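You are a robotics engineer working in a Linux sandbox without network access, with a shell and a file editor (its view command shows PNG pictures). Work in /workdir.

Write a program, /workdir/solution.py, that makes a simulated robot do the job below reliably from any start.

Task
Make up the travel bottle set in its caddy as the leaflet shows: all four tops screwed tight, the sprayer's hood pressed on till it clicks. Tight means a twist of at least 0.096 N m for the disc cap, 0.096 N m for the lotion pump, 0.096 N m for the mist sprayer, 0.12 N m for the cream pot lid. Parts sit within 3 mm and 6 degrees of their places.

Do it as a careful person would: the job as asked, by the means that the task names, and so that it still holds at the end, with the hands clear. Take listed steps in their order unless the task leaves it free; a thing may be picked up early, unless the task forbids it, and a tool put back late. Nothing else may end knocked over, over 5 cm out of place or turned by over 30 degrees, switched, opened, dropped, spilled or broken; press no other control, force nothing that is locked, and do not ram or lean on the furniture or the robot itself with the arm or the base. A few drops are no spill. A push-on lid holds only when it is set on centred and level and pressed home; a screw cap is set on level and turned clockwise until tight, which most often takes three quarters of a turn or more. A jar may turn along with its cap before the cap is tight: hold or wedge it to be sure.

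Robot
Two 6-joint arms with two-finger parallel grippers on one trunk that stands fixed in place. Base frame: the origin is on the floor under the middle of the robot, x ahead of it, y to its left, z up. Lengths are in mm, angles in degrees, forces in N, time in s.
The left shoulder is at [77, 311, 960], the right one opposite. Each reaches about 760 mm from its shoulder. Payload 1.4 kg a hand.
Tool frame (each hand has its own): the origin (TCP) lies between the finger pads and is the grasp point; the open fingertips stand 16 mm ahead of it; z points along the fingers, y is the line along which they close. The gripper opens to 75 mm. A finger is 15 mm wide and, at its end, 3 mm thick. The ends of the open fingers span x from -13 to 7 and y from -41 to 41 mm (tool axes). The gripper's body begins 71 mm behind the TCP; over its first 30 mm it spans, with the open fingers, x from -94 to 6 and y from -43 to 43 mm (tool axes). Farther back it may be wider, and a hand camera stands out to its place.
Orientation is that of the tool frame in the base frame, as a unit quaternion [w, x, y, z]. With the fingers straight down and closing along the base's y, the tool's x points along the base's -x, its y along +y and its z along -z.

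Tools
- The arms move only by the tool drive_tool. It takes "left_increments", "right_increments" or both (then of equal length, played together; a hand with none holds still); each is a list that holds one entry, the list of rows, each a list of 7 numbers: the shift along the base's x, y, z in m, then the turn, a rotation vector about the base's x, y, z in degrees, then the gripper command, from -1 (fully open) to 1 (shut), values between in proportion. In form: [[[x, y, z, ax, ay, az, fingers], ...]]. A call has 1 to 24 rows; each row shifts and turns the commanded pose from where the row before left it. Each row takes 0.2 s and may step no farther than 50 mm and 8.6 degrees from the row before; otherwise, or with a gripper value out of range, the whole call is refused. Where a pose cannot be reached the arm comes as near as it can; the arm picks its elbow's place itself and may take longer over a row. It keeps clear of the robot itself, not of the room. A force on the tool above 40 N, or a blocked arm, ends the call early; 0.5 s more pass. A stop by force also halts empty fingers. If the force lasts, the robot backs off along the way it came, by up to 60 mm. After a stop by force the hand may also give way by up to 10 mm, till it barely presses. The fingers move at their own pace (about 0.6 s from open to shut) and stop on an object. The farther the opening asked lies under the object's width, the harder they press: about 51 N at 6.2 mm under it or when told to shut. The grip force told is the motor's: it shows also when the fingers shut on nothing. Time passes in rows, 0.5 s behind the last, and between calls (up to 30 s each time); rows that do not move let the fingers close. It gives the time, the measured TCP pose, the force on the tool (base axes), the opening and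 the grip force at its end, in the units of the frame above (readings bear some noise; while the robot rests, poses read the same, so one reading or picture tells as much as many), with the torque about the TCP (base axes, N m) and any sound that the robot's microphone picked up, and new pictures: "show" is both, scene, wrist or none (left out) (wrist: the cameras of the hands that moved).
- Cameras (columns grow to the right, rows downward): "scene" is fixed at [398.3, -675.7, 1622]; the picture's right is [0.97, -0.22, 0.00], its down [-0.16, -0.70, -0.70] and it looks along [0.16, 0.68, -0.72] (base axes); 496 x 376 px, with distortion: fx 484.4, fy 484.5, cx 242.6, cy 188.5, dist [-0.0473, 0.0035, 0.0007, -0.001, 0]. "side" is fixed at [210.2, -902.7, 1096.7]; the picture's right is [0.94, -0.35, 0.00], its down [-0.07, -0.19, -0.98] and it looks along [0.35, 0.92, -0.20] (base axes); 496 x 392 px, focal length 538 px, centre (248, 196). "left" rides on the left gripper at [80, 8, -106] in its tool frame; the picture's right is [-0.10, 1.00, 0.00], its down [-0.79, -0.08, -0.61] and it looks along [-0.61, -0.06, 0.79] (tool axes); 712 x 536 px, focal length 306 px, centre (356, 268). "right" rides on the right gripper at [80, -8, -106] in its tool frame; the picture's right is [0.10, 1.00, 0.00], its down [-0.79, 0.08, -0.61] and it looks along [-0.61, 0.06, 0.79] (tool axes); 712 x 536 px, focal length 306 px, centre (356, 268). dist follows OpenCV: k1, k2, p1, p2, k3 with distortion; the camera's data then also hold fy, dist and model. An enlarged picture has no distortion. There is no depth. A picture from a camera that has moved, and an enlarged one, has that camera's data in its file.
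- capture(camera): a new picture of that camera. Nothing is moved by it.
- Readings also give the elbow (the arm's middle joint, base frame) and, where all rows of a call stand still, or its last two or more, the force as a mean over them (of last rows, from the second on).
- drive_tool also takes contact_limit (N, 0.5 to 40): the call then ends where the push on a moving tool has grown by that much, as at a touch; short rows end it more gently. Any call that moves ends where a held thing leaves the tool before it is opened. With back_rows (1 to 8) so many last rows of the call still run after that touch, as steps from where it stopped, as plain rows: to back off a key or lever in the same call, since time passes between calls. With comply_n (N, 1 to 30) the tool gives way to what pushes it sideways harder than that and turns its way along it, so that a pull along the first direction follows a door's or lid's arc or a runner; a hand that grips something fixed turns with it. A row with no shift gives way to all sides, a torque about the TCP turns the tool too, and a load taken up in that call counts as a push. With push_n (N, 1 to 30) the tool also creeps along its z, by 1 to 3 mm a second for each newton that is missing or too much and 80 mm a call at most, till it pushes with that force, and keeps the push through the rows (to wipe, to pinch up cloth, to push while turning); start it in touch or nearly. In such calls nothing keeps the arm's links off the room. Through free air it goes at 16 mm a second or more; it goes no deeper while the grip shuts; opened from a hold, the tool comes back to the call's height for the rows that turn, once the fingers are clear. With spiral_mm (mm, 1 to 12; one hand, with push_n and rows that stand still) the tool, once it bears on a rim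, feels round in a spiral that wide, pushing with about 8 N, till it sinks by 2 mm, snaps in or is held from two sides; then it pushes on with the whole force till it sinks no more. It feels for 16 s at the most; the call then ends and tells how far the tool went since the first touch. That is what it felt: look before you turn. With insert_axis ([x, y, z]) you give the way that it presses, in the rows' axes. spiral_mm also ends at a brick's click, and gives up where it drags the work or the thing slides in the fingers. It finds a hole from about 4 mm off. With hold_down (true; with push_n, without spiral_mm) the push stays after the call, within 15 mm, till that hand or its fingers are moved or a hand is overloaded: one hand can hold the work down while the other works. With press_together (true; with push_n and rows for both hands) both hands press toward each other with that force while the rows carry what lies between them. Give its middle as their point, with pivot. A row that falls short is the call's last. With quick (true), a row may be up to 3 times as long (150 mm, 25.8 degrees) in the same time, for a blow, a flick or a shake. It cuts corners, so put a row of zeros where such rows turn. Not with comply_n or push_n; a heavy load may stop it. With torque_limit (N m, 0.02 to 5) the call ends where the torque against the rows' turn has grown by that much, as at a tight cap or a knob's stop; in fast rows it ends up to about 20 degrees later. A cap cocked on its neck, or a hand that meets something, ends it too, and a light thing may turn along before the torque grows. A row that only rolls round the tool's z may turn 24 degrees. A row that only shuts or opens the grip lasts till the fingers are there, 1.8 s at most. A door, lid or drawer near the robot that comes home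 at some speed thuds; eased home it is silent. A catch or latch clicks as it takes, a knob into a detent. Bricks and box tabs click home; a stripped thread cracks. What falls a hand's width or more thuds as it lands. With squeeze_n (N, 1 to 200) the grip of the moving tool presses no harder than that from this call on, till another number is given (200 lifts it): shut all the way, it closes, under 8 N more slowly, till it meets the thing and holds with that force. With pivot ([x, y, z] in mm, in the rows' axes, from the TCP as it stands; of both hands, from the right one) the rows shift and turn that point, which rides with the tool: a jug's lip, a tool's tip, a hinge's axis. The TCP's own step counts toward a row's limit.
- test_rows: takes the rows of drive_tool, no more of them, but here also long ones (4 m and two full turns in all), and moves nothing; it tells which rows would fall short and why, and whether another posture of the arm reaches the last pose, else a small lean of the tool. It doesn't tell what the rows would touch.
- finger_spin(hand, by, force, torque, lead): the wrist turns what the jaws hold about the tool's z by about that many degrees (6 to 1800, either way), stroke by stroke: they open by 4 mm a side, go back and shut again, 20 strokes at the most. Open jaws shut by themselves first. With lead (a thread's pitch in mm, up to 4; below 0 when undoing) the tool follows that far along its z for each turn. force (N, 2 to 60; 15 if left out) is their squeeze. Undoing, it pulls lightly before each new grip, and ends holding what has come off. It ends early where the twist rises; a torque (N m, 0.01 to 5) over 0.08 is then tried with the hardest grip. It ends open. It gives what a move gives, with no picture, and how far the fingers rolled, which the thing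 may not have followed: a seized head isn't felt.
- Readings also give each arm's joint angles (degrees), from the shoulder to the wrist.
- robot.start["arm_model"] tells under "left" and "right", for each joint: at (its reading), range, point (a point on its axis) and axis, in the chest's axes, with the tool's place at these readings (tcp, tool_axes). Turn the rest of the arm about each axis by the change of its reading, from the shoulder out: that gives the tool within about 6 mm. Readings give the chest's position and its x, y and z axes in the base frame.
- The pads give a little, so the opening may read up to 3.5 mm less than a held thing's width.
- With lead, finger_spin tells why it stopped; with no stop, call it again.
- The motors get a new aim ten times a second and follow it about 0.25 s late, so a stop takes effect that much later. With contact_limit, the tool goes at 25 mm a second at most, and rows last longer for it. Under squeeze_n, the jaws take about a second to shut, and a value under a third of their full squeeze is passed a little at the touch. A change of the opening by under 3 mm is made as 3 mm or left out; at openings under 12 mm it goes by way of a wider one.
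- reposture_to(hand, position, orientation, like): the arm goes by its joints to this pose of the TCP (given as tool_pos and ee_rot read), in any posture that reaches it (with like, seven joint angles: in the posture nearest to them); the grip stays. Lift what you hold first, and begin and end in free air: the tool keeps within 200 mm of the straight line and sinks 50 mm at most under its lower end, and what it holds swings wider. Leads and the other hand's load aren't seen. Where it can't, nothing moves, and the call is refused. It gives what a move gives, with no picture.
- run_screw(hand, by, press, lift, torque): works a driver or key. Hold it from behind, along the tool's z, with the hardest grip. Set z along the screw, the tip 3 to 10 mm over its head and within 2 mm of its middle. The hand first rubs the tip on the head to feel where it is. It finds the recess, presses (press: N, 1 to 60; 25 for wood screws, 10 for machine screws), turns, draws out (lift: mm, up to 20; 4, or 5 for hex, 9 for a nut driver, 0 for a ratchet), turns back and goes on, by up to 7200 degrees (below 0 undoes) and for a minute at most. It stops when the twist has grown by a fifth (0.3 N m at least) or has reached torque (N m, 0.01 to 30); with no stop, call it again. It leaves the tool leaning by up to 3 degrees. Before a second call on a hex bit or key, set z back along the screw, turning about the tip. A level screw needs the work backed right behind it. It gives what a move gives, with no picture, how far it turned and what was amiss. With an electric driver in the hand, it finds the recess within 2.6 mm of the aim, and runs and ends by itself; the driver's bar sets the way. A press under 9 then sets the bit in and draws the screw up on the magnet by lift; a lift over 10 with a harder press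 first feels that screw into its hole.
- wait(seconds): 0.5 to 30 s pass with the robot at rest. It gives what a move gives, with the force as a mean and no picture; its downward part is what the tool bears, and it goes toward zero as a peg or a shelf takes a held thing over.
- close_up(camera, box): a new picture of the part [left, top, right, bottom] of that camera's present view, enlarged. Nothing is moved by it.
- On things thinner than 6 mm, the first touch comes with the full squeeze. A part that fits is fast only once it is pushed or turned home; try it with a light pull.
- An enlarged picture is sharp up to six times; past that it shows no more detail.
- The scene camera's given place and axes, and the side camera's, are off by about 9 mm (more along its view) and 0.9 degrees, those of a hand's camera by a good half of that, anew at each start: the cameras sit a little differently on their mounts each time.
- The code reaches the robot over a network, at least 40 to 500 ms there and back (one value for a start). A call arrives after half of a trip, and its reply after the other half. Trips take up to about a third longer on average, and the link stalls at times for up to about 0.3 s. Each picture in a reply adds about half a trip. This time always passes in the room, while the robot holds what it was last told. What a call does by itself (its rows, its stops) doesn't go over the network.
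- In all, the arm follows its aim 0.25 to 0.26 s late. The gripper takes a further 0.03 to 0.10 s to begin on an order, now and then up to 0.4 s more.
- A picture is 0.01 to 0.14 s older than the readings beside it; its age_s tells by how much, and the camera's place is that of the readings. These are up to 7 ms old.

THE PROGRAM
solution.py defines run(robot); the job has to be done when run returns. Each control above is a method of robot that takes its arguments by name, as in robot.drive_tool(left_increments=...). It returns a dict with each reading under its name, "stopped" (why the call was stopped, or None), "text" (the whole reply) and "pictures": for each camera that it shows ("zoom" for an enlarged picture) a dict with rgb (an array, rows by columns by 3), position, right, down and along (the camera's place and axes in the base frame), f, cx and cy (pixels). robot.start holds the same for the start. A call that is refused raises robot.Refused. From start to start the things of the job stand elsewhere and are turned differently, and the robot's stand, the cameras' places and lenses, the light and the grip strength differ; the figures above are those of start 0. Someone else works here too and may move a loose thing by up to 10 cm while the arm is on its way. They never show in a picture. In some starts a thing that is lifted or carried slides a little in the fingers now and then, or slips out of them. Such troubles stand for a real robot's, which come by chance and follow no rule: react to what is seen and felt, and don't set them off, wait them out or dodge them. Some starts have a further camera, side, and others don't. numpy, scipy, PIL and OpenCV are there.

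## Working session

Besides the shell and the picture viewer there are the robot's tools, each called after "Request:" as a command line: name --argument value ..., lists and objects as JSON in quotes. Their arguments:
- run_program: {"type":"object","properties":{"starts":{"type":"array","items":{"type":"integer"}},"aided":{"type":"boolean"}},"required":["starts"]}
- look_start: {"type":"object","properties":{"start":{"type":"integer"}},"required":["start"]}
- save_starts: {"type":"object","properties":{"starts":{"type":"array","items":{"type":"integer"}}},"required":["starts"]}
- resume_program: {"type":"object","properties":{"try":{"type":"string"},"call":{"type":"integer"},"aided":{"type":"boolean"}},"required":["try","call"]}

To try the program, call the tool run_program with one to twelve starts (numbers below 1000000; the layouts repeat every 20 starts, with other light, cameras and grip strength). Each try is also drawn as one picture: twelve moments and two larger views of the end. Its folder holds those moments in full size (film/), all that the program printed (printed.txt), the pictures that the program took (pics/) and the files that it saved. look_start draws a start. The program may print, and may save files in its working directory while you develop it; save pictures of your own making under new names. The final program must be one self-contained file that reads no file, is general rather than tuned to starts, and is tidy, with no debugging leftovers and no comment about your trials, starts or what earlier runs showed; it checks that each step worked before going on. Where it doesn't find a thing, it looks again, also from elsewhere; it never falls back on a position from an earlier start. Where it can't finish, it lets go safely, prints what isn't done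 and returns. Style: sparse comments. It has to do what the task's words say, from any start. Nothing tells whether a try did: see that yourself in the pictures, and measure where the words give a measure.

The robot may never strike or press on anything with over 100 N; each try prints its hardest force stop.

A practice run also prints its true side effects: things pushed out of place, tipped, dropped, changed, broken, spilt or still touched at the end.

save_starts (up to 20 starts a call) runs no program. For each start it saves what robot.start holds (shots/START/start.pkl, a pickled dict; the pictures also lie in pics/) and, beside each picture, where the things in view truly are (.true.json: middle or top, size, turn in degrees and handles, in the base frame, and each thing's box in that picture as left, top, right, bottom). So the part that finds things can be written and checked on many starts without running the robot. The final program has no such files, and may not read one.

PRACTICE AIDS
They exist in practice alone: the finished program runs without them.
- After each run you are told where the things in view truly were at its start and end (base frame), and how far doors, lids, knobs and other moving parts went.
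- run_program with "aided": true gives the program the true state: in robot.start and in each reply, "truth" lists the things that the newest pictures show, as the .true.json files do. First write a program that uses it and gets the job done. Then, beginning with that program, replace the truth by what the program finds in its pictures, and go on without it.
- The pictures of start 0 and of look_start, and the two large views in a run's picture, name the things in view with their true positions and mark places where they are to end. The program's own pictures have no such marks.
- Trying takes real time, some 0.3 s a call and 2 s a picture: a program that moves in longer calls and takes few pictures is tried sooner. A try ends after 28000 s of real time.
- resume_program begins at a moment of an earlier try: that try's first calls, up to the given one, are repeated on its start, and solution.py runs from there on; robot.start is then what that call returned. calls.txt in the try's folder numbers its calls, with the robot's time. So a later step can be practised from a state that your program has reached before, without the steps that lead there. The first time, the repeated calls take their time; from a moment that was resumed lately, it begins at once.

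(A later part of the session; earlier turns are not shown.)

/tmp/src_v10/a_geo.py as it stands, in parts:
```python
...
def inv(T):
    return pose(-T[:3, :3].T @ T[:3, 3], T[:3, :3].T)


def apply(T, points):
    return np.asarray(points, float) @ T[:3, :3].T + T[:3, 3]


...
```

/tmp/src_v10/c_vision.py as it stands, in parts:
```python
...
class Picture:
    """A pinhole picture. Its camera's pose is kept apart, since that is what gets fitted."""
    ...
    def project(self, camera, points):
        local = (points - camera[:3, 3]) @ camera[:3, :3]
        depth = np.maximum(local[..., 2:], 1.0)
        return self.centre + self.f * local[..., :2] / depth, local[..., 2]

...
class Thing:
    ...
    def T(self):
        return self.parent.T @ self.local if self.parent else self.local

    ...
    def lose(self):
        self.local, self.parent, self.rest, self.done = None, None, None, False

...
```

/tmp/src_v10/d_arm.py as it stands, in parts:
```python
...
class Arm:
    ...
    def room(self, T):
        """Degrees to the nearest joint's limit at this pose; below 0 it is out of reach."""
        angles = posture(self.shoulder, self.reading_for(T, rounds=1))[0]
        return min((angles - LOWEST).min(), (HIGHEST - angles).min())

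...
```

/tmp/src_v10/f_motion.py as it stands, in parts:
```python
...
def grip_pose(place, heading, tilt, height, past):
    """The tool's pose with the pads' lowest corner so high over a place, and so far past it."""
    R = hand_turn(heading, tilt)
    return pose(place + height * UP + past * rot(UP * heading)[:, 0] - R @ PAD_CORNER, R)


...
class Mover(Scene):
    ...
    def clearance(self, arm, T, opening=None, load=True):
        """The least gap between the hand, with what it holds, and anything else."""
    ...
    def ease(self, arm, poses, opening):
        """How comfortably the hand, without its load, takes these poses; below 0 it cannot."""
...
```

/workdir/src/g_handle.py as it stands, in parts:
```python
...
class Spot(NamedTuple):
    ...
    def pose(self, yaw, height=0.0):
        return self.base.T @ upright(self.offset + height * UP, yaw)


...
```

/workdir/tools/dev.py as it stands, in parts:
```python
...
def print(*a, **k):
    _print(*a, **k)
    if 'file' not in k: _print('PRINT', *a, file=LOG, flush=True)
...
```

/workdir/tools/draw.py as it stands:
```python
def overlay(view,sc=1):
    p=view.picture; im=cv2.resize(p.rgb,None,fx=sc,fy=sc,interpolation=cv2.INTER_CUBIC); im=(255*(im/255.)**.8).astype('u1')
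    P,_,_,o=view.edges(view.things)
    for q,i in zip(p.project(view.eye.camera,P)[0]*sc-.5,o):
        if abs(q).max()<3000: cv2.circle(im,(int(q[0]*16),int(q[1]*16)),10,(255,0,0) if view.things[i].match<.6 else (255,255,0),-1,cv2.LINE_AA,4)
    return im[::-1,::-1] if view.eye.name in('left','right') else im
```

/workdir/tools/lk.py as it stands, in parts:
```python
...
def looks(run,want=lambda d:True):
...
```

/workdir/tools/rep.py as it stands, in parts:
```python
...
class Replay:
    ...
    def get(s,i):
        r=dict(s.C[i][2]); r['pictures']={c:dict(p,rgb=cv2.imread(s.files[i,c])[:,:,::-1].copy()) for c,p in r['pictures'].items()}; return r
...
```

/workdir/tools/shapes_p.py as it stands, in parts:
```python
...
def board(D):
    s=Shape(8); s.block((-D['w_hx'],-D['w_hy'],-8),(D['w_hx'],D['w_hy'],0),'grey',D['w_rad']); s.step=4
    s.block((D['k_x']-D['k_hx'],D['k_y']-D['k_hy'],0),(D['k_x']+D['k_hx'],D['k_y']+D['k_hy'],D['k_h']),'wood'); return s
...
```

```bash
cd /workdir && cat src/a_geo.py src/d_arm.py
```

```text
"""Makes up the travel bottle set: bottles and pot into the caddy, then the tops and the hood.

The hand cameras are fitted to the edges of the board and of the things on it. That places the
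things, shows how a held thing sits in the fingers, and teaches each arm where it truly is.
Lengths are in mm and angles in degrees; poses are 4 x 4 matrices in the base frame.
"""
from functools import cache
from itertools import product, takewhile
from operator import itemgetter
from typing import NamedTuple

import cv2
import numpy as np
from scipy.linalg import block_diag
from scipy.spatial import ConvexHull
from scipy.spatial.transform import Rotation

UP = np.array([0.0, 0.0, 1.0])
first = itemgetter(0)


class Trouble(Exception):
    """A step that has not worked."""


# ---------------------------------------------------------------- poses

def rot(vector):
    return Rotation.from_rotvec(np.array(vector, float), degrees=True).as_matrix()


def rotvec(R):
    return Rotation.from_matrix(R).as_rotvec(degrees=True)


def pose(place=(0, 0, 0), R=None):
    T = np.eye(4)
    T[:3, 3] = place
    if R is not None:
        T[:3, :3] = R
    return T


def upright(place, yaw=0.0):
    return pose(place, rot(UP * yaw))


def inv(T):
    return pose(-T[:3, :3].T @ T[:3, 3], T[:3, :3].T)


def apply(T, points):
    return np.asarray(points, float) @ T[:3, :3].T + T[:3, 3]


def nudged(T, d):
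    """T shifted by d[:3] and turned about its own origin by d[3:]."""
    return pose(T[:3, 3] + d[:3], rot(d[3:]) @ T[:3, :3])


def gap(A, B):
    """The nudge that takes B to A."""
    return np.r_[A[:3, 3] - B[:3, 3], rotvec(A[:3, :3] @ B[:3, :3].T)]


def shifted(T, shift):
    return pose(T[:3, 3] + shift, T[:3, :3])


def turn_about(point, vector):
    R = rot(vector)
    return pose(point - R @ point, R)


def between(A, B, step=20.0, turn=5.0):
    """Even steps from A to B, without A."""
    d = gap(B, A)
    n = int(np.ceil(max(norm(d[:3]) / step, norm(d[3:]) / turn, 0.5)))
    return [nudged(A, d * (k + 1) / n) for k in range(n)]


def yaw_of(T):
    return np.degrees(np.arctan2(T[1, 0] - T[0, 1], T[0, 0] + T[1, 1]))


def heading_of(T):
    """Where a hand points, by the line along which it closes."""
    return np.degrees(np.arctan2(-T[0, 1], T[1, 1]))


def wrap(angle, period=360.0):
    return (angle + period / 2) % period - period / 2


def unit(v):
    return v / np.maximum(np.linalg.norm(v, axis=-1, keepdims=True), 1e-9)


def norm(v):
    return float(np.linalg.norm(v))


def grid(*axes):
    return np.stack(np.meshgrid(*axes, indexing='ij'), -1).reshape(-1, len(axes)).astype(float)


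# ---------------------------------------------------------------- shapes

class Solid:
    """A convex lump with the name of its colour."""

    def __init__(self, corners, colour):
        self.corners = np.array(corners, float)
        hull = ConvexHull(self.corners)
        self.planes = hull.equations[np.unique(hull.equations.round(3), axis=0, return_index=True)[1]]
        self.faces, self.normals = self.corners[hull.simplices], hull.equations[:, :3]
        self.middle = self.corners.mean(0)
        self.radius = np.linalg.norm(self.corners - self.middle, axis=1).max()
        self.colour = colour

    def distance(self, points):
        return (points @ self.planes[:, :3].T + self.planes[:, 3]).max(-1)

    def skin(self, spacing):
        """Points spread over the surface, and their normals."""
        a, b, c = self.faces.transpose(1, 0, 2)
        areas = np.cumsum(np.linalg.norm(np.cross(b - a, c - a), axis=1) / 2)
        k = np.arange(max(6, int(areas[-1] / spacing ** 2))) + 0.5
        face = np.searchsorted(areas, k / len(k) * areas[-1])
        s, t = np.sqrt(k * 0.7548777 % 1)[:, None], (k * 0.5698403 % 1)[:, None]
        return a[face] * (1 - s) + b[face] * s * (1 - t) + c[face] * s * t, self.normals[face]


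class Shape:
    """Solids, and points on the edges that a camera can see of them.

    An edge point is: place, tangent, radius of its rounding (signed, for the side), the
    direction in which it faces, the least cosine with that direction, and a weight.
    """

    def __init__(self, step=2.5):
        self.step, self.solids, self.edges = step, [], np.zeros((0, 12))

    def points(self, P, T, radius=0.0, facing=(0, 0, 0), cosine=-1.0, weight=1.0):
        rows = np.zeros((len(P), 12))
        rows[:, :3], rows[:, 3:6], rows[:, 6] = P, unit(np.asarray(T, float)), radius
        rows[:, 7:10], rows[:, 10], rows[:, 11] = facing, cosine, weight
        self.edges = np.vstack([self.edges, rows])

    def line(self, a, b, step=None, **options):
        a, b = np.array(a, float), np.array(b, float)
        n = max(2, int(norm(b - a) / (step or self.step)))
        self.points(a + np.outer((np.arange(n) + 0.5) / n, b - a), b - a, **options)

    def loop(self, corners, **options):
        for a, b in zip(corners, np.roll(corners, -1, axis=0)):
            self.line(a, b, **options)

    def circle(self, r, z):
        a = np.linspace(0, 2 * np.pi, max(16, int(4 * np.pi * r / self.step)), endpoint=False)
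        out = np.c_[np.cos(a), np.sin(a), 0 * a]
        return r * out + z * UP, np.cross(UP, out), out

    def ring(self, r, z, **options):
        self.points(*self.circle(r, z)[:2], **options)

    def drum(self, r, z0, z1, colour, rounding=0.0, outline=True):
        """An upright cylinder; its upper rim may be rounded."""
        a = np.linspace(0, 2 * np.pi, 16, endpoint=False)
        levels = (r, z0), (r, z1 - rounding), (r - rounding, z1)
        self.solids.append(Solid([(q * np.cos(t), q * np.sin(t), z) for t in a for q, z in levels], colour))
        for side in (1, -1) if outline else ():
            self.line((0, 0, z0 + 0.5), (0, 0, z1 - max(rounding, 0.5)), step=self.step / 2, radius=side * r)
            if rounding:
                P, tangents, out = self.circle(r - rounding, z1 - rounding)
                self.points(P, tangents, side * rounding, unit(out + UP), 0.7)

    def crease(self, r, z):
        """The near edge of a flat top."""
        P, tangents, out = self.circle(r, z)
        self.points(P, tangents, 0, unit(out + 0.3 * UP), 0.3, 0.5)

    def block(self, low, high, colour, rounding=0.0, outline=True):
        low, high = np.array(low, float), np.array(high, float)
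        middle, half, axes = (low + high) / 2, (high - low) / 2 - rounding, np.eye(3)
        signs = grid((-1, 1), (-1, 1), (-1, 1))
        self.solids.append(Solid([middle + s * (half + rounding * e) for s in signs for e in axes], colour))
        for k in range(3) if outline else ():
            for i, j in grid((-1, 1), (-1, 1)):
                out = i * axes[k - 1] + j * axes[k - 2]
                a, b = middle + (out - axes[k]) * half, middle + (out + axes[k]) * half
                if rounding:
                    for side in (rounding, -rounding):
                        self.line(a, b, radius=side, facing=unit(out), cosine=0.7)
                else:
                    self.line(a, b)

    def label(self, middle, facing, half_width, half_height, colour):
        middle, facing = np.array(middle, float), np.array(facing, float)
        side = np.cross(UP, facing) * half_width
        corners = np.array([middle + i * side + j * half_height * UP for i, j in ((-1, -1), (1, -1), (1, 1), (-1, 1))])
        self.loop(corners, facing=facing, cosine=0.25)
        self.solids.append(Solid(np.vstack([corners, corners - 0.1 * facing]), colour))

    def finish(self, spacing):
        """Spreads coloured spots over the outside."""
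        skins = [s.skin(spacing) for s in self.solids]
        P, N = (np.vstack([skin[k] for skin in skins]) for k in (0, 1))
        colours = np.repeat([list(COLOURS).index(s.colour) for s in self.solids], [len(skin[0]) for skin in skins])
        outside = np.all([s.distance(P + 0.05 * N) > 0 for s in self.solids], axis=0)
        outside &= np.all([s.distance(P + 0.15 * N) > 0 for s in self.solids], axis=0)
        self.spots, self.normals, self.colours = P[outside], N[outside], colours[outside]
        self.corners = np.vstack([s.corners for s in self.solids])
        self.middle = (self.corners.min(0) + self.corners.max(0)) / 2
        return self


def hidden(eye, points, placed_solids, shrink=0.45):
    """Which of the points lie behind one of the solids, given as (pose, solid)."""
    out = np.zeros(len(points), bool)
    rays = points - eye
    length2 = (rays ** 2).sum(1)
    for T, solid in placed_solids:
        to_middle = apply(T, solid.middle) - eye
        t = np.clip(rays @ to_middle / length2, 0, 1)
        miss2 = ((rays * t[:, None] - to_middle) ** 2).sum(1)
        near = np.flatnonzero((miss2 < (solid.radius - min(shrink, 0)) ** 2) & ~out)
        if len(near):
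            normals = solid.planes[:, :3] @ T[:3, :3].T
            outside = normals @ (eye - T[:3, 3]) + solid.planes[:, 3] + shrink
            rate = rays[near] @ normals.T
            cross = -outside / np.where(np.abs(rate) < 1e-9, 1e-9, rate)
            enter = np.where(rate < 0, cross, 0).max(1)
            out[near] = np.maximum(enter, 0) < np.where(rate >= 0, cross, 1).min(1).clip(None, 1)
    return out


# ---------------------------------------------------------------- the arms

UPPER_ARM, FOREARM, WRIST_LINK, WRIST_TO_TOOL = 264.0, 252.2, 73.9, np.array([44.6, 0.0, 166.1])
LOWEST = np.array([-140, -50, 36, -82, -80, -112])  # the elbow is kept well bent
HIGHEST = np.array([140, 110, 165, 82, 80, 112])
FRICTION = np.array([0.11, 0.42, 0.16, 0.2, 0.19, 0.17])  # degrees by which a joint trails
BIAS = np.array([12, 12, 12, 2, 2, 2])  # the most by which a free tool rests off its command
STIFFNESS = np.radians([80, 80, 80, 10, 10, 10])  # N m per degree


def hand_turn(heading, tilt):
    """Fingers down, then tilted forward and headed; they close level."""
    return rot(UP * heading) @ rot((0, -tilt, 0)) @ np.diag([-1.0, 1.0, -1.0])


def posture(shoulder, T):
    """Joint angles, joint axes and a point on each, for a pose of the tool."""
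    R = T[:3, :3]
    wrist = T[:3, 3] - R @ WRIST_TO_TOOL
    heading = np.arctan2(wrist[1] - shoulder[1], wrist[0] - shoulder[0])
    out = np.array([np.cos(heading), np.sin(heading), 0])
    side = np.array([-out[1], out[0], 0])
    link = unit(R[:, 2] - R[:, 2] @ side * side)
    knuckle, hinge = wrist - WRIST_LINK * link, shoulder + 20 * out
    r, z = (knuckle - hinge) @ out, (knuckle - hinge)[2]
    bend = np.arccos(np.clip((r * r + z * z - UPPER_ARM ** 2 - FOREARM ** 2) / (2 * UPPER_ARM * FOREARM), -1, 1))
    rise = np.arctan2(z, r) + np.arctan2(FOREARM * np.sin(bend), UPPER_ARM + FOREARM * np.cos(bend))
    elbow = hinge + UPPER_ARM * (np.cos(rise) * out + np.sin(rise) * UP)
    pitch, swing = np.arctan2(link @ out, -link[2]), np.cross(link, side)
    angles = np.degrees([heading, np.pi / 2 - rise, bend, np.pi / 2 + rise - bend - pitch,
                         np.arcsin(R[:, 2] @ side), np.arctan2(R[:, 1] @ swing, -R[:, 0] @ swing)])
    angles += (0, 0, 13.8, -13.8, 0, 0)
    axes = np.array([UP, side, side, side, swing, R[:, 2]])
    return angles, axes, np.array([shoulder, hinge, elbow, knuckle, wrist, wrist])


def bent(T, axes, points, angles):
    for R, point in zip(rot(axes * angles[:, None])[::-1], points[::-1]):
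        T = pose(point - R @ point, R) @ T
    return T


def levers(place, axes, points):
    """Takes a force (N) and a torque (N m) at the place to the joints' torques."""
    return np.c_[np.cross(axes, place - points) / 1000, axes]


class Arm:
    """One arm with its camera. T is where the tool truly is, by a model of how the readings err.

    The model's terms: joint offsets, the base's pose, sag, backlash, the tool's pose, and a rest
    that fades as the arm moves on.
    """

    USUAL = np.r_[np.zeros(12), 0.03, 0.18, 0.31, 0.2, -0.13, -0.08, np.zeros(12)]
    SPREAD = np.r_[0.7, 1.2, 1.5, 3.5, 1.8, 3, 25, 25, 25, 0.6, 0.6, 1.5, 0.04, 0.1, 0.12, 0.4, 0.03, 0.04,
                   2, 1, 2.5, 0.3, 0.3, 0.3, 0.5, 0.5, 0.5, 0.1, 0.1, 0.1]

    def __init__(self, robot, name):
        self.robot, self.name, self.sign = robot, name, 1 if name == 'left' else -1
        self.shoulder = np.array(robot.start['chest position']) + (60, 300 * self.sign, 0)
        self.terms, self.terms_cov = self.USUAL.copy(), np.diag(self.SPREAD ** 2)
        self.play, self.reading, self.held, self.heard = np.zeros(6), None, None, ''
        self.white = WHITE
        self.note(robot.start)
        self.mount = self.given_mount = inv(self.reading) @ Picture(robot.start['pictures'][name]).given
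        self.grip, self.command = self.opening, self.reading
        self.lead, self.bias, self.adrift = np.zeros(6), np.zeros(6), 0

    @property
    def camera(self):
        return self.T @ self.mount

    def solids(self):
        return [(self.T, solid) for solid in hand_solids(round(self.opening))]

    def points(self, opening=None):
        return hand_points(round(self.opening if opening is None else opening), tuple(self.mount[:3, 3].round()))

    def model(self, reading, play):
        """The true pose for a reading, and its slope in the model's terms."""
        _, axes, points = posture(self.shoulder, reading)
        place, x = reading[:3, 3], self.terms
        weights = [((points[1] + points[2]) / 2, 1.0), ((points[2] + points[3]) / 2, 0.8),
                   ((points[3] + points[4]) / 2, 0.4), (0.55 * points[4] + 0.45 * place, 1.0)]
        load = np.array([sum(np.cross(at - points[j], -0.00981 * mass * UP) @ axes[j] for at, mass in weights[j - 1:])
                         for j in range(1, 5)])
        offsets = x[:6] + np.r_[0, load * x[12:16], 0] + (play[0] * x[16], 0, 0, 0, play[4] * x[17], 0)
        T = bent(reading @ pose(x[18:21], rot(x[21:24])), axes, points, offsets)
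        T = nudged(shifted(turn_about(self.shoulder, x[9:12]) @ T, x[6:9]), x[24:])
        J = np.vstack([np.radians(np.cross(axes, place - points)).T, axes.T])
        base = np.eye(6)
        base[:3, 3:] = np.radians(np.cross(np.eye(3), place - self.shoulder)).T
        return T, np.c_[J, base, J[:, 1:5] * load, (J * play)[:, [0, 4]], np.kron(np.eye(2), T[:3, :3]), np.eye(6)]

    def reading_for(self, T, play=None, rounds=3):
        reading = nudged(T, gap(self.reading, self.T))
        for _ in range(rounds):
            reading = nudged(reading, gap(T, self.model(reading, self.play if play is None else play)[0]))
        return reading

    def played(self, play, a, b):
        return np.clip(play + (posture(self.shoulder, b)[0] - posture(self.shoulder, a)[0]) / 0.15, -1, 1)

    def room(self, T):
        """Degrees to the nearest joint's limit at this pose; below 0 it is out of reach."""
        angles = posture(self.shoulder, self.reading_for(T, rounds=1))[0]
        return min((angles - LOWEST).min(), (HIGHEST - angles).min())

    def covariance(self):
        return self.slope @ self.terms_cov @ self.slope.T

    def loosen(self, keep, extra=0.0):
        self.terms[24:] *= keep
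        self.terms_cov[24:] *= keep
        self.terms_cov[:, 24:] *= keep
        self.terms_cov[24:, 24:] += np.diag(self.SPREAD[24:] ** 2 * (1 - keep ** 2 + extra ** 2))

    def doubt(self, share):
        """Leaves room for a fault in what has been learnt."""
        self.terms_cov = self.terms_cov + np.diag((share * self.SPREAD) ** 2)

    def learn(self, covariance):
        """Takes T, as a picture has placed it, into the model."""
        seen, before = self.T, self.covariance()
        gain = self.terms_cov @ self.slope.T @ np.linalg.inv(before)
        for _ in range(3):
            self.terms += gain @ gap(seen, self.model(self.reading, self.play)[0])
        self.terms_cov -= gain @ (before - covariance) @ gain.T
        self.terms_cov = (self.terms_cov + self.terms_cov.T) / 2
        self.loosen(1.0, 0.3)
        self.T, self.slope = self.model(self.reading, self.play)

    def note(self, reply):
        w, x, y, z = reply[self.name + '_ee_rot']
        reading = pose(reply[self.name + '_tool_pos'], Rotation.from_quat([x, y, z, w]).as_matrix())
        if self.reading is not None:
            d = gap(reading, self.reading)
            self.play = self.played(self.play, self.reading, reading)
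            self.loosen(np.exp(-(norm(d[:3]) + 3 * norm(d[3:])) / 120))
        self.reading, self.opening = reading, reply[self.name + '_opening']
        self.twist, self.heard = reply[self.name + '_ft_torque'][2], str(reply.get('heard') or '')
        self.T, self.slope = self.model(reading, self.play)

    def picture(self, pause):
        """A picture by the hand's camera, once the arm has come to rest."""
        for _ in range(4):
            if pause:
                self.note(self.robot.wait(seconds=0.7))
            picture = Picture(self.robot.capture(camera=self.name)['pictures'][self.name])
            d = gap(picture.given, self.reading @ self.given_mount)
            self.given_mount = inv(self.reading) @ picture.given
            pause = norm(d[:3]) > 1.2 or norm(d[3:]) > 0.3
            if not pause:
                break
        return picture

    def drive(self, commands, **options):
        fingers = float(np.clip(1 - self.grip / 37.5, -1, 1))
        stops = [self.command] + commands
        commands = [T for a, b in zip(stops, commands) for T in between(a, b, 45, 8)] + commands[-1:] * 2
        for k in range(0, len(commands), 24):
            part = commands[k:k + 24]
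            rows = [[*map(float, gap(b, a) / (1000, 1000, 1000, 1, 1, 1)), fingers]
                    for a, b in zip([self.command] + part, part)]
            try:
                reply = self.robot.drive_tool(**{self.name + '_increments': [rows]}, **options)
            except self.robot.Refused as refusal:
                return str(refusal)
            self.note(reply)
            self.command = part[-1]
            if reply['stopped'] or 'out of reach' in reply['text']:
                self.command, self.lead, self.adrift = self.reading, np.zeros(6), 2
                return reply['stopped'] or 'out of reach'
        return None

    def follow(self, path, push=None):
        """Moves the tool through true poses, exerting a force and torque at each if given."""
        commands, reading, play = [], self.reading, self.play
        for k, T in enumerate(path):
            before = posture(self.shoulder, reading)[0]
            play = self.played(play, reading, self.reading_for(T, play, 1))
            reading = self.reading_for(T, play)
            angles, axes, points = posture(self.shoulder, reading)
            self.lead = np.clip(self.lead + (angles - before) / 0.08, -1, 1)
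            offsets = self.lead * FRICTION
            if push is not None:
                offsets = offsets + levers(reading[:3, 3], axes, points) @ push[k] / STIFFNESS
            commands.append(nudged(bent(reading, axes, points, offsets), self.bias))
        return self.drive(commands)

    def glide(self, path):
        """Moves through free air, which shows how the arm lies off its command or, after a stop, where that is."""
        stopped = self.follow(path)
        if stopped:
            raise Trouble(f'the {self.name} arm was stopped: {stopped}')
        due = bent(self.reading, *posture(self.shoulder, self.reading)[1:], self.lead * FRICTION)
        if self.adrift:
            self.command, self.adrift = nudged(due, self.bias), self.adrift - 1
        else:
            self.bias = np.clip((self.bias + gap(self.command, due)) / 2, -BIAS, BIAS)

    def settle(self, T, shift=0.8, turn=0.6, tries=6):
        for _ in range(tries):
            d = gap(T, self.T)
            if norm(d[:3] * (1, 1, 0.6)) < shift and norm(d[3:]) < turn:
                break
            self.glide(between(self.T, T, 10, 3))

    def fingers(self, opening, squeeze=None):
        self.grip = opening
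        self.drive([self.command] * (4 if squeeze else 1), **({'squeeze_n': squeeze} if squeeze else {}))

    def relax(self):
        """Takes the load off what the hand touches."""
        self.follow([self.T])
```

```bash
cd /workdir && cat tools/dev.py tools/full.py tools/drop.py tools/lk.py; grep -n -A12 "left the tool" runs/032_start102/log.txt | cut -c1-170 | head -30
```

```text
# ================================================================ dev hooks
import pickle, time, os, traceback, sys
np.set_printoptions(precision=2, suppress=True, linewidth=220)
exec(open('/workdir/tools/draw.py').read())
LOG = open('log.txt', 'w')
def lean_of(T): return np.degrees(np.arccos(np.clip(T[2, 2], -1, 1)))
def say(*a): print(*a, file=LOG, flush=True)
_print = print
def print(*a, **k):
    _print(*a, **k)
    if 'file' not in k: _print('PRINT', *a, file=LOG, flush=True)
Job.done=property(lambda S:{t.name for t in S.things if t.done},lambda S,v:[setattr(t,'done',t.name in v) for t in S.things])
class Spy:
    def __init__(s, robot):
        s.r, s.start, s.Refused, s.n, s.t = robot, robot.start, robot.Refused, 0, 0; s.truth = None
        s.f = open('calls.pkl', 'wb'); s.keep('start', {}, robot.start)
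    def keep(s, name, k, r):
        r = dict(r); r['pictures'] = {c: {a: b for a, b in p.items() if a != 'rgb'} for c, p in (r.get('pictures') or {}).items()}
        pickle.dump((name, k, r), s.f); s.f.flush()
    def __getattr__(s, name):
        def call(**k):
            r = getattr(s.r, name)(**k); s.n += 1; s.keep(name, k, r); s.t = r.get('time', s.t); s.truth = r.get('truth')
            extra = {a: b for a, b in r.items() if a not in s.start and a not in ('truth','stops so far','taken') and 'mean force' not in a and 'joints allow' not in a and b}
            if r.get('stopped') or (extra and name not in('capture','close_up')): say('  #%d' % s.n, name, 'stopped:', r.get('stopped'), extra)
            return r
        return call
TRUE=dict(green='green refill bottle',orange='orange refill bottle',blue='blue refill bottle',pot='pink cream pot',disc='disc cap',pump='lotion pump',sprayer='mist sprayer',hood='sprayer hood',lid='cream pot lid',caddy='bottle caddy')
_look = Scene.look
def look(self, eye, *things, **k):
    pickle.dump(dict(snapshot(self),arm=eye.name,named=[t.name for t in things]),LOOKS); LOOKS.flush()
    T0, before = eye.T, {t: t.T for t in self.things if t.known}; t0 = time.time()
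    v = _look(self, eye, *things, **k); n = self.robot.n
    say('#%d t=%.0f look %s innov' % (n, self.robot.t, eye.name), gap(eye.T, T0), 'all %.2f' % v.match(), ' '.join('%s:%.2f/%d%s' % (t.name, t.match, t.support, gap(t.T, before[t]).round(1) if t in things or t.parent is eye else '') for t in v.things if t.support and (t in things or t.match < .6 or t.parent is eye or t is self.board)), '%.1fs' % (time.time() - t0))
    tr=getattr(self.robot,'truth',None) or []; tr=tr['things'] if isinstance(tr,dict) else tr
    for t in v.things:
        for d in tr:
            if d['name']==TRUE.get(t.name) and (t in things or t.parent is eye):
                B=pose((575,25,748))@inv(self.board.T)@t.T; mid=t.shape.middle*(t.name not in('pump','sprayer'))+(t.name in('pump','sprayer'))*np.array([0,0,-12.])
                say('      %s est-true'%t.name,(apply(B,mid)-d['centre']).round(1),'lean %.1f/%s'%(lean_of(B),d.get('tilt')),'yaw %.0f/%s'%(yaw_of(B),d.get('yaw')),d.get('foot_top_z'))
    os.makedirs('ov', exist_ok=True)
    cv2.imwrite('ov/%03d.jpg' % n, overlay(v)[:, :, ::-1], [1, 85])
    return v
Scene.look = look
LOOKS=open('looks.pkl','wb')
def snapshot(S):
    return dict(n=S.robot.n, things={t.name: (t.local, t.parent and t.parent.name, t.slack, t.rest, t.depth) for t in S.things},
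        arms={a.name: {k: (v if k != 'held' else v and v.name) for k, v in vars(a).items() if k not in ('robot', 'reply')} for a in S.arms},
        done=S.done, holes={t.name: h.offset for t, h in S.holes.items()})
def save_state(S, tag):
    pickle.dump(snapshot(S), open('state_%s.pkl' % tag, 'wb'))
    say('STATE', tag, 'call', S.robot.n)
def load_state(S, path):
    d = pickle.load(open(path, 'rb')); nodes = {**S.named, 'left': S.left, 'right': S.right, None: None}
    for k, (l, p, sl, r, dp) in d['things'].items(): t = S.named[k]; t.local, t.parent, t.slack, t.rest, t.depth = l, nodes[p], sl, r, dp
    for a in S.arms: vars(a).update(d['arms'][a.name]); a.held = nodes[a.held]
    S.done = d['done']; S.holes = {S.named[k]: Spot(S.block, o, TUBE) for k, o in d['holes'].items()}
def guarded(f):
    def run(robot):
        try: f(Spy(robot))
        except Exception: say(traceback.format_exc()); print(traceback.format_exc()[-200:])
    return run
def resume(robot,cls,run,tag,base=None):
    g={}; src=open('/workdir/tools/rep.py').read(); exec('import glob,pickle,os,cv2\n'+src[src.index('def calls'):],g)
    S=cls(g['Replay']('/workdir/runs/'+(base or run))); load_state(S,'/workdir/runs/%s/state_%s.pkl'%(run,tag)); S.robot=robot
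    for a in S.arms: a.robot=robot
    robot.n=pickle.load(open('/workdir/runs/%s/state_%s.pkl'%(run,tag),'rb'))['n']
    return S
run = guarded(run)
_drive = Arm.drive
RNG = np.random.default_rng(int.from_bytes(os.urandom(4), 'little')); DROPS = {n for n in STEPS if RNG.random() < 0.5}
say('DROPS', DROPS)
def drive(self, commands, **options):
    t = self.held
    if t and t.name in DROPS and self.grip == 0 and 'travel' in [f.name for f in traceback.extract_stack()] and len(commands) > 4 and t.name not in TUBED:
        DROPS.discard(t.name); part = commands[:4]; wide = 1 - (self.opening + 6) / 37.5
        rows = [[*map(float, gap(b, a) / (1000, 1000, 1000, 1, 1, 1)), f] for a, b, f in zip([self.command] + part, part, (1, 1, wide, wide))]
        self.note(self.robot.drive_tool(**{self.name + '_increments': [rows + [[0] * 6 + [wide]] * 2 + [[0] * 6 + [1]] * 6]}))
        self.command, self.lead, self.adrift = self.reading, np.zeros(6), 2
        say('INJECT', t.name, 'at height %.0f' % (t.place[2] - 748)); return 'the held thing left the tool'
    if t and t.name in DROPS and t.name in TUBED and self.grip == 0 and traceback.extract_stack()[-4].name == 'take':
        DROPS.discard(t.name); part = commands[:7]; wide = 1 - (self.opening + 6) / 37.5
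        rows = [[*map(float, gap(b, a) / (1000, 1000, 1000, 1, 1, 1)), f] for a, b, f in zip([self.command] + part, part, (1, 1, 1, 1, 1, wide, wide))]
        self.note(self.robot.drive_tool(**{self.name + '_increments': [rows + [[0] * 6 + [wide]] * 2 + [[0] * 6 + [1]] * 6]}))
        self.command, self.lead, self.adrift = self.reading, np.zeros(6), 2
        say('INJECT', t.name); return 'the held thing left the tool'
    return _drive(self, commands, **options)
Arm.drive = drive
"""iterate over the dumped looks of a run with the current src"""
from rep import *
import rep
rep.say=lambda *a:None; rep.save_state=lambda *a:None
TRUE=dict(green='green refill bottle',orange='orange refill bottle',blue='blue refill bottle',pot='pink cream pot',disc='disc cap',pump='lotion pump',sprayer='mist sprayer',hood='sprayer hood',lid='cream pot lid',caddy='bottle caddy')
def looks(run,want=lambda d:True):
    R=Replay('/workdir/runs/'+run); S=Job(R); nodes={**S.named,'left':S.left,'right':S.right,None:None}
    for d in calls(R.run+'/looks.pkl'):
        if d['n']+1>=len(R.C) or R.C[d['n']+1][0]!='capture' or not want(d): continue
        def reset(d=d):
            e=pickle.loads(pickle.dumps(d))
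            for k,(l,p,sl,r,dp) in e['things'].items(): t=S.named[k]; t.local,t.parent,t.slack,t.rest,t.depth=l,nodes[p],sl,r,dp
            for a in S.arms: vars(a).update(e['arms'][a.name]); a.held=nodes[a.held]
            S.done=e['done']; S.holes={S.named[k]:Spot(S.block,o,TUBE) for k,o in e['holes'].items()}; R.n=e['n']
        reset()
        tr=R.C[d['n']+1][2].get('truth') or []; tr=tr['things'] if isinstance(tr,dict) else tr
        truth={k:t for k,v in TRUE.items() for t in tr if t['name']==v}
        yield S,nodes[d['arm']],[S.named[k] for k in d['named']],truth,d,reset
def world(S,t): return pose((575,25,748))@inv(S.board.T)@t.T
146:  #153 drive_tool stopped: stopped in row 6 (left hand): the held thing left the tool; the commanded pose is now the measured one {'stopped in row 6 (left hand)': 'th
147:TROUBLE ['pot'] the left arm was stopped: stopped in row 6 (left hand): the held thing left the tool; the commanded pose is now the measured one
148-DROPPED pot
149-#158 t=288 look left innov [0.43 0.3  0.09 0.04 0.07 0.16] all 0.82 board:1.00/180 4.8s
150-#160 t=294 look left innov [ 0.05 -0.27 -0.22 -0.04 -0.01 -0.06] all 0.82 board:1.00/103 0.9s
151-#162 t=297 look left innov [-0.32 -0.41  0.56  0.06 -0.07 -0.08] all 0.84 board:1.00/76 1.4s
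152-#165 t=306 look right innov [ 0.1  -0.15 -0.27 -0.08 -0.02 -0.11] all 0.86 board:0.95/177 4.9s
153-#167 t=312 look right innov [-0.27 -0.19  0.16  0.21 -0.01 -0.03] all 0.86 board:0.94/108 1.2s
154-#169 t=315 look right innov [ 0.34 -0.1   0.22 -0.18  0.    0.09] all 0.89 board:1.00/73 1.1s
155-   review caddy 0.47/5.8 0.78/3595 block 0.65/6.5 0.94/1014 green 0.16/5.7 0.87/1177 orange 0.31/5.7 0.84/1083 blue 0.02/4.2 0.90/577 disc 0.73/5.9 0.94/680 lid 0.90/
156-   search pot 4.12 [541.   1.   0.]
157-   review caddy 0.47/5.8 0.77/3586 block 0.65/6.5 0.95/1014 green 0.16/5.7 0.88/1177 orange 0.31/5.7 0.84/1083 blue 0.03/4.2 0.91/581 pot 0.82/5.8 0.80/1698 disc 0.73
158-PLAN pot left (np.float64(-10.047948953560287), 53) caddy [  0. -98.   6.]
159-#174 t=340 look left innov [-0.63  0.36  0.02  0.   -0.17 -0.18] all 0.85 board:1.00/23 pot:0.75/266[-0.2  0.  -0.   0.   0.   0.5] 1.5s
```

```bash
cd /workdir && grep -H "^SLID" runs/02[2-7]_*/log.txt runs/03[12]_*/log.txt | grep -v 032_start116 | sed 's/runs\///; s/\/log.txt:SLID//' | awk '{print}' | cut -c1-90 | sort -k2,2 | head -70
```

```text
023_start6 blue [ 3.9   0.    3.52  0.19 -6.65  0.22]
031_start89 blue [ 0.18  0.   -5.87  0.09 -1.55  0.09]
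031_start93 blue [ 0.86  0.06 -4.52  0.07 -3.96  0.02]
031_start94 blue [ 1.49  0.03 -8.07 -0.16 -7.53 -0.05]
032_start103 blue [ 0.39  0.05 -1.92  0.09 -1.64  0.03]
032_start136 blue [-0.03  0.05 -2.69  0.13 -1.83  0.32]
023_start0 disc [-0.83 -0.24  2.32 -0.04  1.8   0.05]
023_start6 disc [-2.08 -0.06  2.2   0.    1.87 -0.  ]
025_start44 disc [ 0.38  0.16 -2.73 -0.38  0.31 -0.02]
022_start9 green [ 2.39 -0.1   2.52 -0.07 -2.93 -0.03]
026_start52 green [-0.02 -0.02 -3.33  0.03 -2.05  0.08]
027_start63 green [ 1.02 -0.15 -2.15 -0.09 -2.77 -0.07]
022_start1 hood [-4.96 -0.    6.55 -0.27  2.91  0.34]
022_start10 hood [-1.45  0.35  1.05  0.2   2.43 -0.25]
022_start12 hood [-0.44 -0.26  2.01  0.06  2.21 -0.08]
022_start12 hood [-0.74  0.36  1.66  0.02  3.22 -0.03]
022_start13 hood [-1.45  0.09  3.09 -0.1   3.71  0.12]
022_start4 hood [-3.89  0.57  2.71  0.1   1.55 -0.06]
022_start8 hood [-1.79 -0.08  1.7   0.15  1.58 -0.18]
022_start9 hood [-0.66  0.42  2.01  0.29  3.58 -0.38]
023_start14 hood [-3.1  -0.53  5.98  0.49  2.21 -0.13]
023_start15 hood [-0.07  0.14  0.62  0.12  2.83 -0.16]
023_start16 hood [-0.29  0.25  0.38  0.01  2.6  -0.02]
023_start16 hood [-0.9   0.03  0.75 -0.06  2.9   0.08]
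023_start17 hood [-1.14  0.25  1.13  0.25  4.64 -0.32]
023_start2 hood [-6.1  -0.42  2.09  0.07 -0.19 -0.36]
023_start3 hood [ 1.37  0.11 -2.1  -0.47  0.68  0.46]
023_start6 hood [-1.97  0.18  3.19  0.04 -1.18 -0.04]
023_start6 hood [-3.24 -0.48  6.59  0.22 -2.34 -0.25]
023_start6 hood [-4.26 -0.63  5.92  0.82  2.53 -0.97]
022_start12 orange [ 1.68 -0.06  2.19 -0.64 -5.08 -0.28]
022_start9 orange [ 1.1   0.06  1.71 -0.36 -4.41  0.11]
022_start9 orange [ 2.38  0.14  1.52 -0.44  0.3  -0.41]
023_start0 orange [ 0.76 -0.06  1.74  0.09 -1.82  0.03]
023_start0 orange [ 1.71 -0.02  1.3  -0.19 -3.49 -0.05]
023_start6 orange [ 1.33 -0.04  3.63 -0.34 -6.71  0.2 ]
024_start20 orange [-0.02 -0.04 -2.34  0.   -1.17  0.2 ]
025_start48 orange [ 0.39 -0.02 -2.43  0.02 -3.05  0.34]
031_start93 orange [ 0.05  0.03 -2.57 -0.13 -4.57  0.1 ]
031_start94 orange [  2.48  -0.32  -8.26  -0.47 -12.59  -0.24]
032_start103 orange [ 1.47 -0.02 -3.76  0.05 -4.74 -0.11]
032_start107 orange [ 1.94 -0.13 -3.45 -0.14 -5.04  0.26]
025_start45 pot [-0.13 -0.05 -3.44  0.03 -0.45  0.03]
026_start51 pot [ 0.09 -0.2  -3.92 -0.05 -0.56  0.04]
027_start68 pot [-0.01  0.06 -4.38  0.1  -0.92  0.19]
032_start107 pot [ 0.92  0.   -2.16 -0.17 -2.64 -0.13]
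023_start14 pump [-2.89 -0.05 -0.38 -0.04 -1.81 -0.37]
023_start18 pump [ 2.48 -0.07  0.4   0.03 -2.37 -0.46]
025_start41 pump [ 1.18 -0.31 -2.68 -0.48 -1.3   0.22]
023_start18 sprayer [ 0.05  0.09  3.76  0.79  9.02 -0.32]
```

```bash
cd /workdir && cat tools/rep.py tools/draw.py tools/mont.py; ls runs/032_start116/pics | sed -n '1,3p;$p'; ls runs/032_start116/pics | wc -l; du -sh runs; df -h /workdir | tail -1
```

```text
"""offline helpers: from rep import *"""
import glob,pickle,os,sys,time
for _f in sorted(glob.glob('/workdir/src/[a-h]_*.py')): exec(compile(open(_f).read(),_f,'exec'))
exec(open('/workdir/tools/draw.py').read())
np.set_printoptions(precision=2, suppress=True, linewidth=220)
def lean_of(T): return np.degrees(np.arccos(np.clip(T[2, 2], -1, 1)))
Job.done=property(lambda S:{t.name for t in S.things if t.done},lambda S,v:[setattr(t,'done',t.name in v) for t in S.things])
def calls(p):
    f=open(p,'rb')
    while 1:
        try: yield pickle.load(f)
        except EOFError: return
class Replay:
    Refused=RuntimeError
    def __init__(s,run):
        s.run=run; s.C=list(calls(run+'/calls.pkl')); s.n=0; s.t=0; s.files={}; seen={}
        for i,(name,k,r) in enumerate(s.C):
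            for c in r['pictures']:
                fs=sorted(glob.glob('%s/pics/*_%s*.png'%(run,c)),key=lambda f:int(os.path.basename(f).split('_')[0])); s.files[i,c]=fs[seen.get(c,0)] if seen.get(c,0)<len(fs) else None; seen[c]=seen.get(c,0)+1
        s.start=s.get(0)
    def get(s,i):
        r=dict(s.C[i][2]); r['pictures']={c:dict(p,rgb=cv2.imread(s.files[i,c])[:,:,::-1].copy()) for c,p in r['pictures'].items()}; return r
    def __getattr__(s,name):
        def call(**k):
            s.n+=1; assert s.C[s.n][0]==name,(s.n,name,s.C[s.n][0]); return s.get(s.n)
        return call
def overlay(view,sc=1):
    p=view.picture; im=cv2.resize(p.rgb,None,fx=sc,fy=sc,interpolation=cv2.INTER_CUBIC); im=(255*(im/255.)**.8).astype('u1')
    P,_,_,o=view.edges(view.things)
    for q,i in zip(p.project(view.eye.camera,P)[0]*sc-.5,o):
        if abs(q).max()<3000: cv2.circle(im,(int(q[0]*16),int(q[1]*16)),10,(255,0,0) if view.things[i].match<.6 else (255,255,0),-1,cv2.LINE_AA,4)
    return im[::-1,::-1] if view.eye.name in('left','right') else im
import sys
from PIL import Image, ImageDraw
def mont(files,out,cols=3,scale=1.0):
    ims=[Image.open(f).convert('RGB') for f in files]
    if scale!=1: ims=[i.resize((int(i.width*scale),int(i.height*scale)),Image.LANCZOS) for i in ims]
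    w=max(i.width for i in ims);h=max(i.height for i in ims)
    rows=(len(ims)+cols-1)//cols
    W=Image.new('RGB',(w*min(cols,len(ims)),h*rows))
    for k,im in enumerate(ims):
        ImageDraw.Draw(im).text((3,3),files[k].split('/')[-1],fill=(255,255,0))
        W.paste(im,((k%cols)*w,(k//cols)*h))
    W.save(out)
if __name__=='__main__':
    mont(sys.argv[4:],sys.argv[1],int(sys.argv[2]),float(sys.argv[3]))
000_left.json
000_left.png
000_right.json
997_right.png
348
9.6G	runs
/dev/vda        252G   12G   70G  14% /
```

```bash
cd /workdir && cat > /tmp/q1.py <<'E'
import sys; sys.path.insert(0,'/workdir/tools')
from lk import *
tiles=[]
for S,arm,named,truth,d,reset in looks('032_start116',lambda d:d['n'] in (811,813,858,860,862,865,867,869,874,876)):
    pic=Picture(S.robot.get(d['n']+1)['pictures'][arm.name])
    t=truth.get('hood')
    if not t: continue
    print(d['n'],t)
    c=apply(S.board.T@inv(pose((575,25,748))),t['centre'])
    px,z=pic.project(arm.camera,c[None]); u,v=px[0]; r=306*26/z[0]
    M=np.array([[r/128,0,u-r],[0,r/128,v-r]])
    im=cv2.warpAffine(pic.rgb,M,(256,256),flags=cv2.INTER_CUBIC|cv2.WARP_INVERSE_MAP)[::-1,::-1]
    tiles.append(im)
while len(tiles)%5: tiles.append(0*tiles[0])
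cv2.imwrite('/tmp/q1.png',np.vstack([np.hstack(tiles[k:k+5]) for k in range(0,len(tiles),5)])[:,:,::-1])
E
python /tmp/q1.py | cut -c1-330 | sed -n '1p;3p'
```

```text
811 {'name': 'sprayer hood', 'centre': [555.0, -185.0, 761.0], 'size': [26.0, 26.0, 26.0], 'yaw': 180.0, 'tilt': 0, 'foot_top_z': [748.0, 773.0]}
860 {'name': 'sprayer hood', 'centre': [472.0, -9.0, 761.0], 'size': [26.0, 26.0, 26.0], 'yaw': 141.0, 'tilt': 90, 'foot_top_z': [743.0, 779.0]}
```

View /tmp/q1.png

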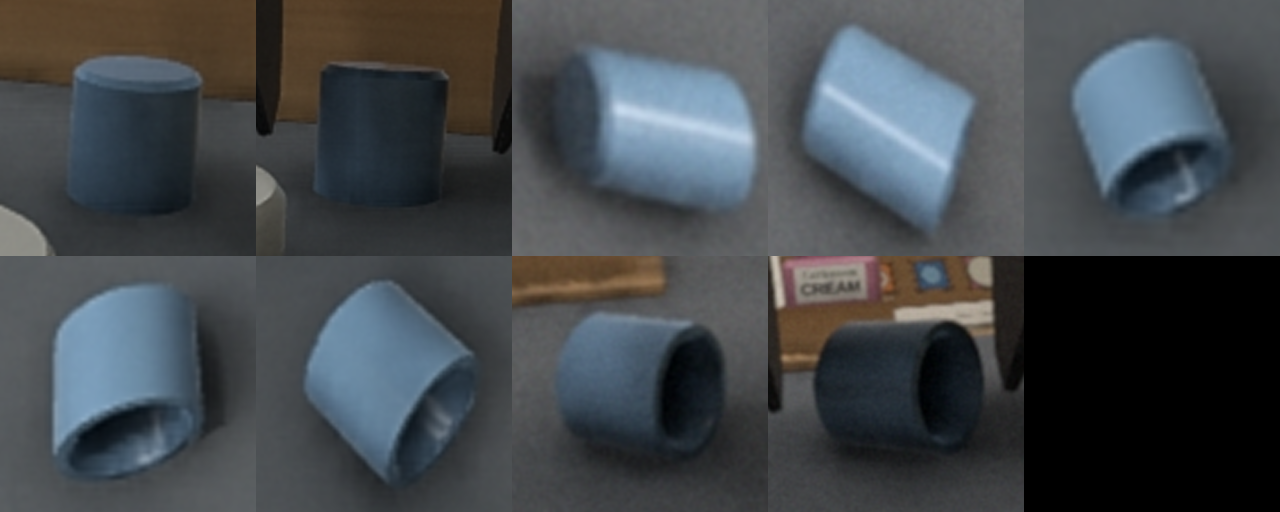

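```bash
cd /workdir && cp -r src /tmp/src_v11 && cat > /tmp/q2.py <<'E'
import sys; sys.path.insert(0,'/workdir/tools')
from lk import *
for run in sys.argv[1:]:
  S,arm,named,truth,d,reset=next(looks(run,lambda d:d['named']==['lid']))
  S.named['lid'].lose(); print(run,S.board.place,S.left.shoulder)
  for arm in S.arms[:1]:
    for x,y in ((-120,220),(-110,150),(-110,50),(-110,-50),(-50,200),(-50,100),(-50,0),(-50,-100),(0,150),(0,0)):
      p=apply(S.board.T,(x,y,0)); out=[]
      for h in (-110,-90,-60,-30,0,30,60,90):
        ok=[t for t in range(-44,80,4) if S.ease(arm,[grip_pose(p,h,t,8,3),grip_pose(p,h,t,30,3)],50)>=0]
        out.append('%4d..%-3d'%(ok[0],ok[-1]) if ok else '    -    ')
      print((x+575,y+25),*out)
t=time.time(); [S.left.room(grip_pose(p,0,50,8,3)) for _ in range(100)]; print(time.time()-t); t=time.time(); [S.clearance(S.left,grip_pose(p,0,50,8,3),50) for _ in range(100)]; print(time.time()-t)
E
python /tmp/q2.py 031_start96 031_start94
```

```text
031_start96 [575.59  34.42 739.95] [ 60.  300.1 960.2]
(455, 245)  -28..28   -28..56   -16..56    -8..56    -8..56   -12..56   -24..56   -28..28 
(465, 175)  -28..44   -24..56    -8..56    -4..56    -4..56    -8..56   -28..56   -28..12 
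(465, 75)  -20..52    -4..52     4..56     4..56     4..56    -4..56   -28..48   -28..-20
(465, -25)   24..52    20..52    16..56    16..56    16..56    24..56      -         -    
(525, 225)  -28..28   -16..56     4..56     8..56     8..56     4..56    -4..52   -28..28 
(525, 125)   -8..36     8..52    12..52    12..56    12..56    12..56     8..52   -28..4  
(525, 25)     -       28..52    24..52    20..56    24..56    32..56      -         -    
(525, -75)     -       48..52    36..52    36..56    40..56      -         -         -    
(575, 175)     -         -       28..56    24..52    28..52    24..52    44..52      -    
(575, 25)     -         -       36..52    32..52    32..52    52..52      -         -    
031_start94 [570.52  31.08 773.33] [ 60.1 300.  959.9]
(455, 245)  -28..32   -28..52   -28..52   -16..52   -16..52   -20..52   -28..52   -28..28 
(465, 175)  -28..44   -28..52   -16..52   -12..52   -12..52   -20..52   -28..52   -28..8  
(465, 75)  -28..52   -16..52    -4..52     0..52    -4..52   -12..52   -28..44   -28..-28
(465, -25)    8..52    12..52    12..52    12..52    12..52     8..52   -28..20      -    
(525, 225)  -28..36   -28..52    -8..52     4..52     0..52    -4..52   -16..52   -28..28 
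(525, 125)  -28..52    -4..52     4..52     8..52     8..52     4..52   -16..52   -28..0  
(525, 25)   28..52    16..52    16..52    16..52    16..52    20..52      -         -    
(525, -75)     -       36..52    28..52    28..52    32..52      -         -         -    
(575, 175)  -24..12    12..52    28..52    24..52    28..52    24..52    24..52   -28..12 
(575, 25)     -       40..52    28..52    24..52    28..52    40..52      -         -    
0.07542800903320312
0.06934809684753418
```

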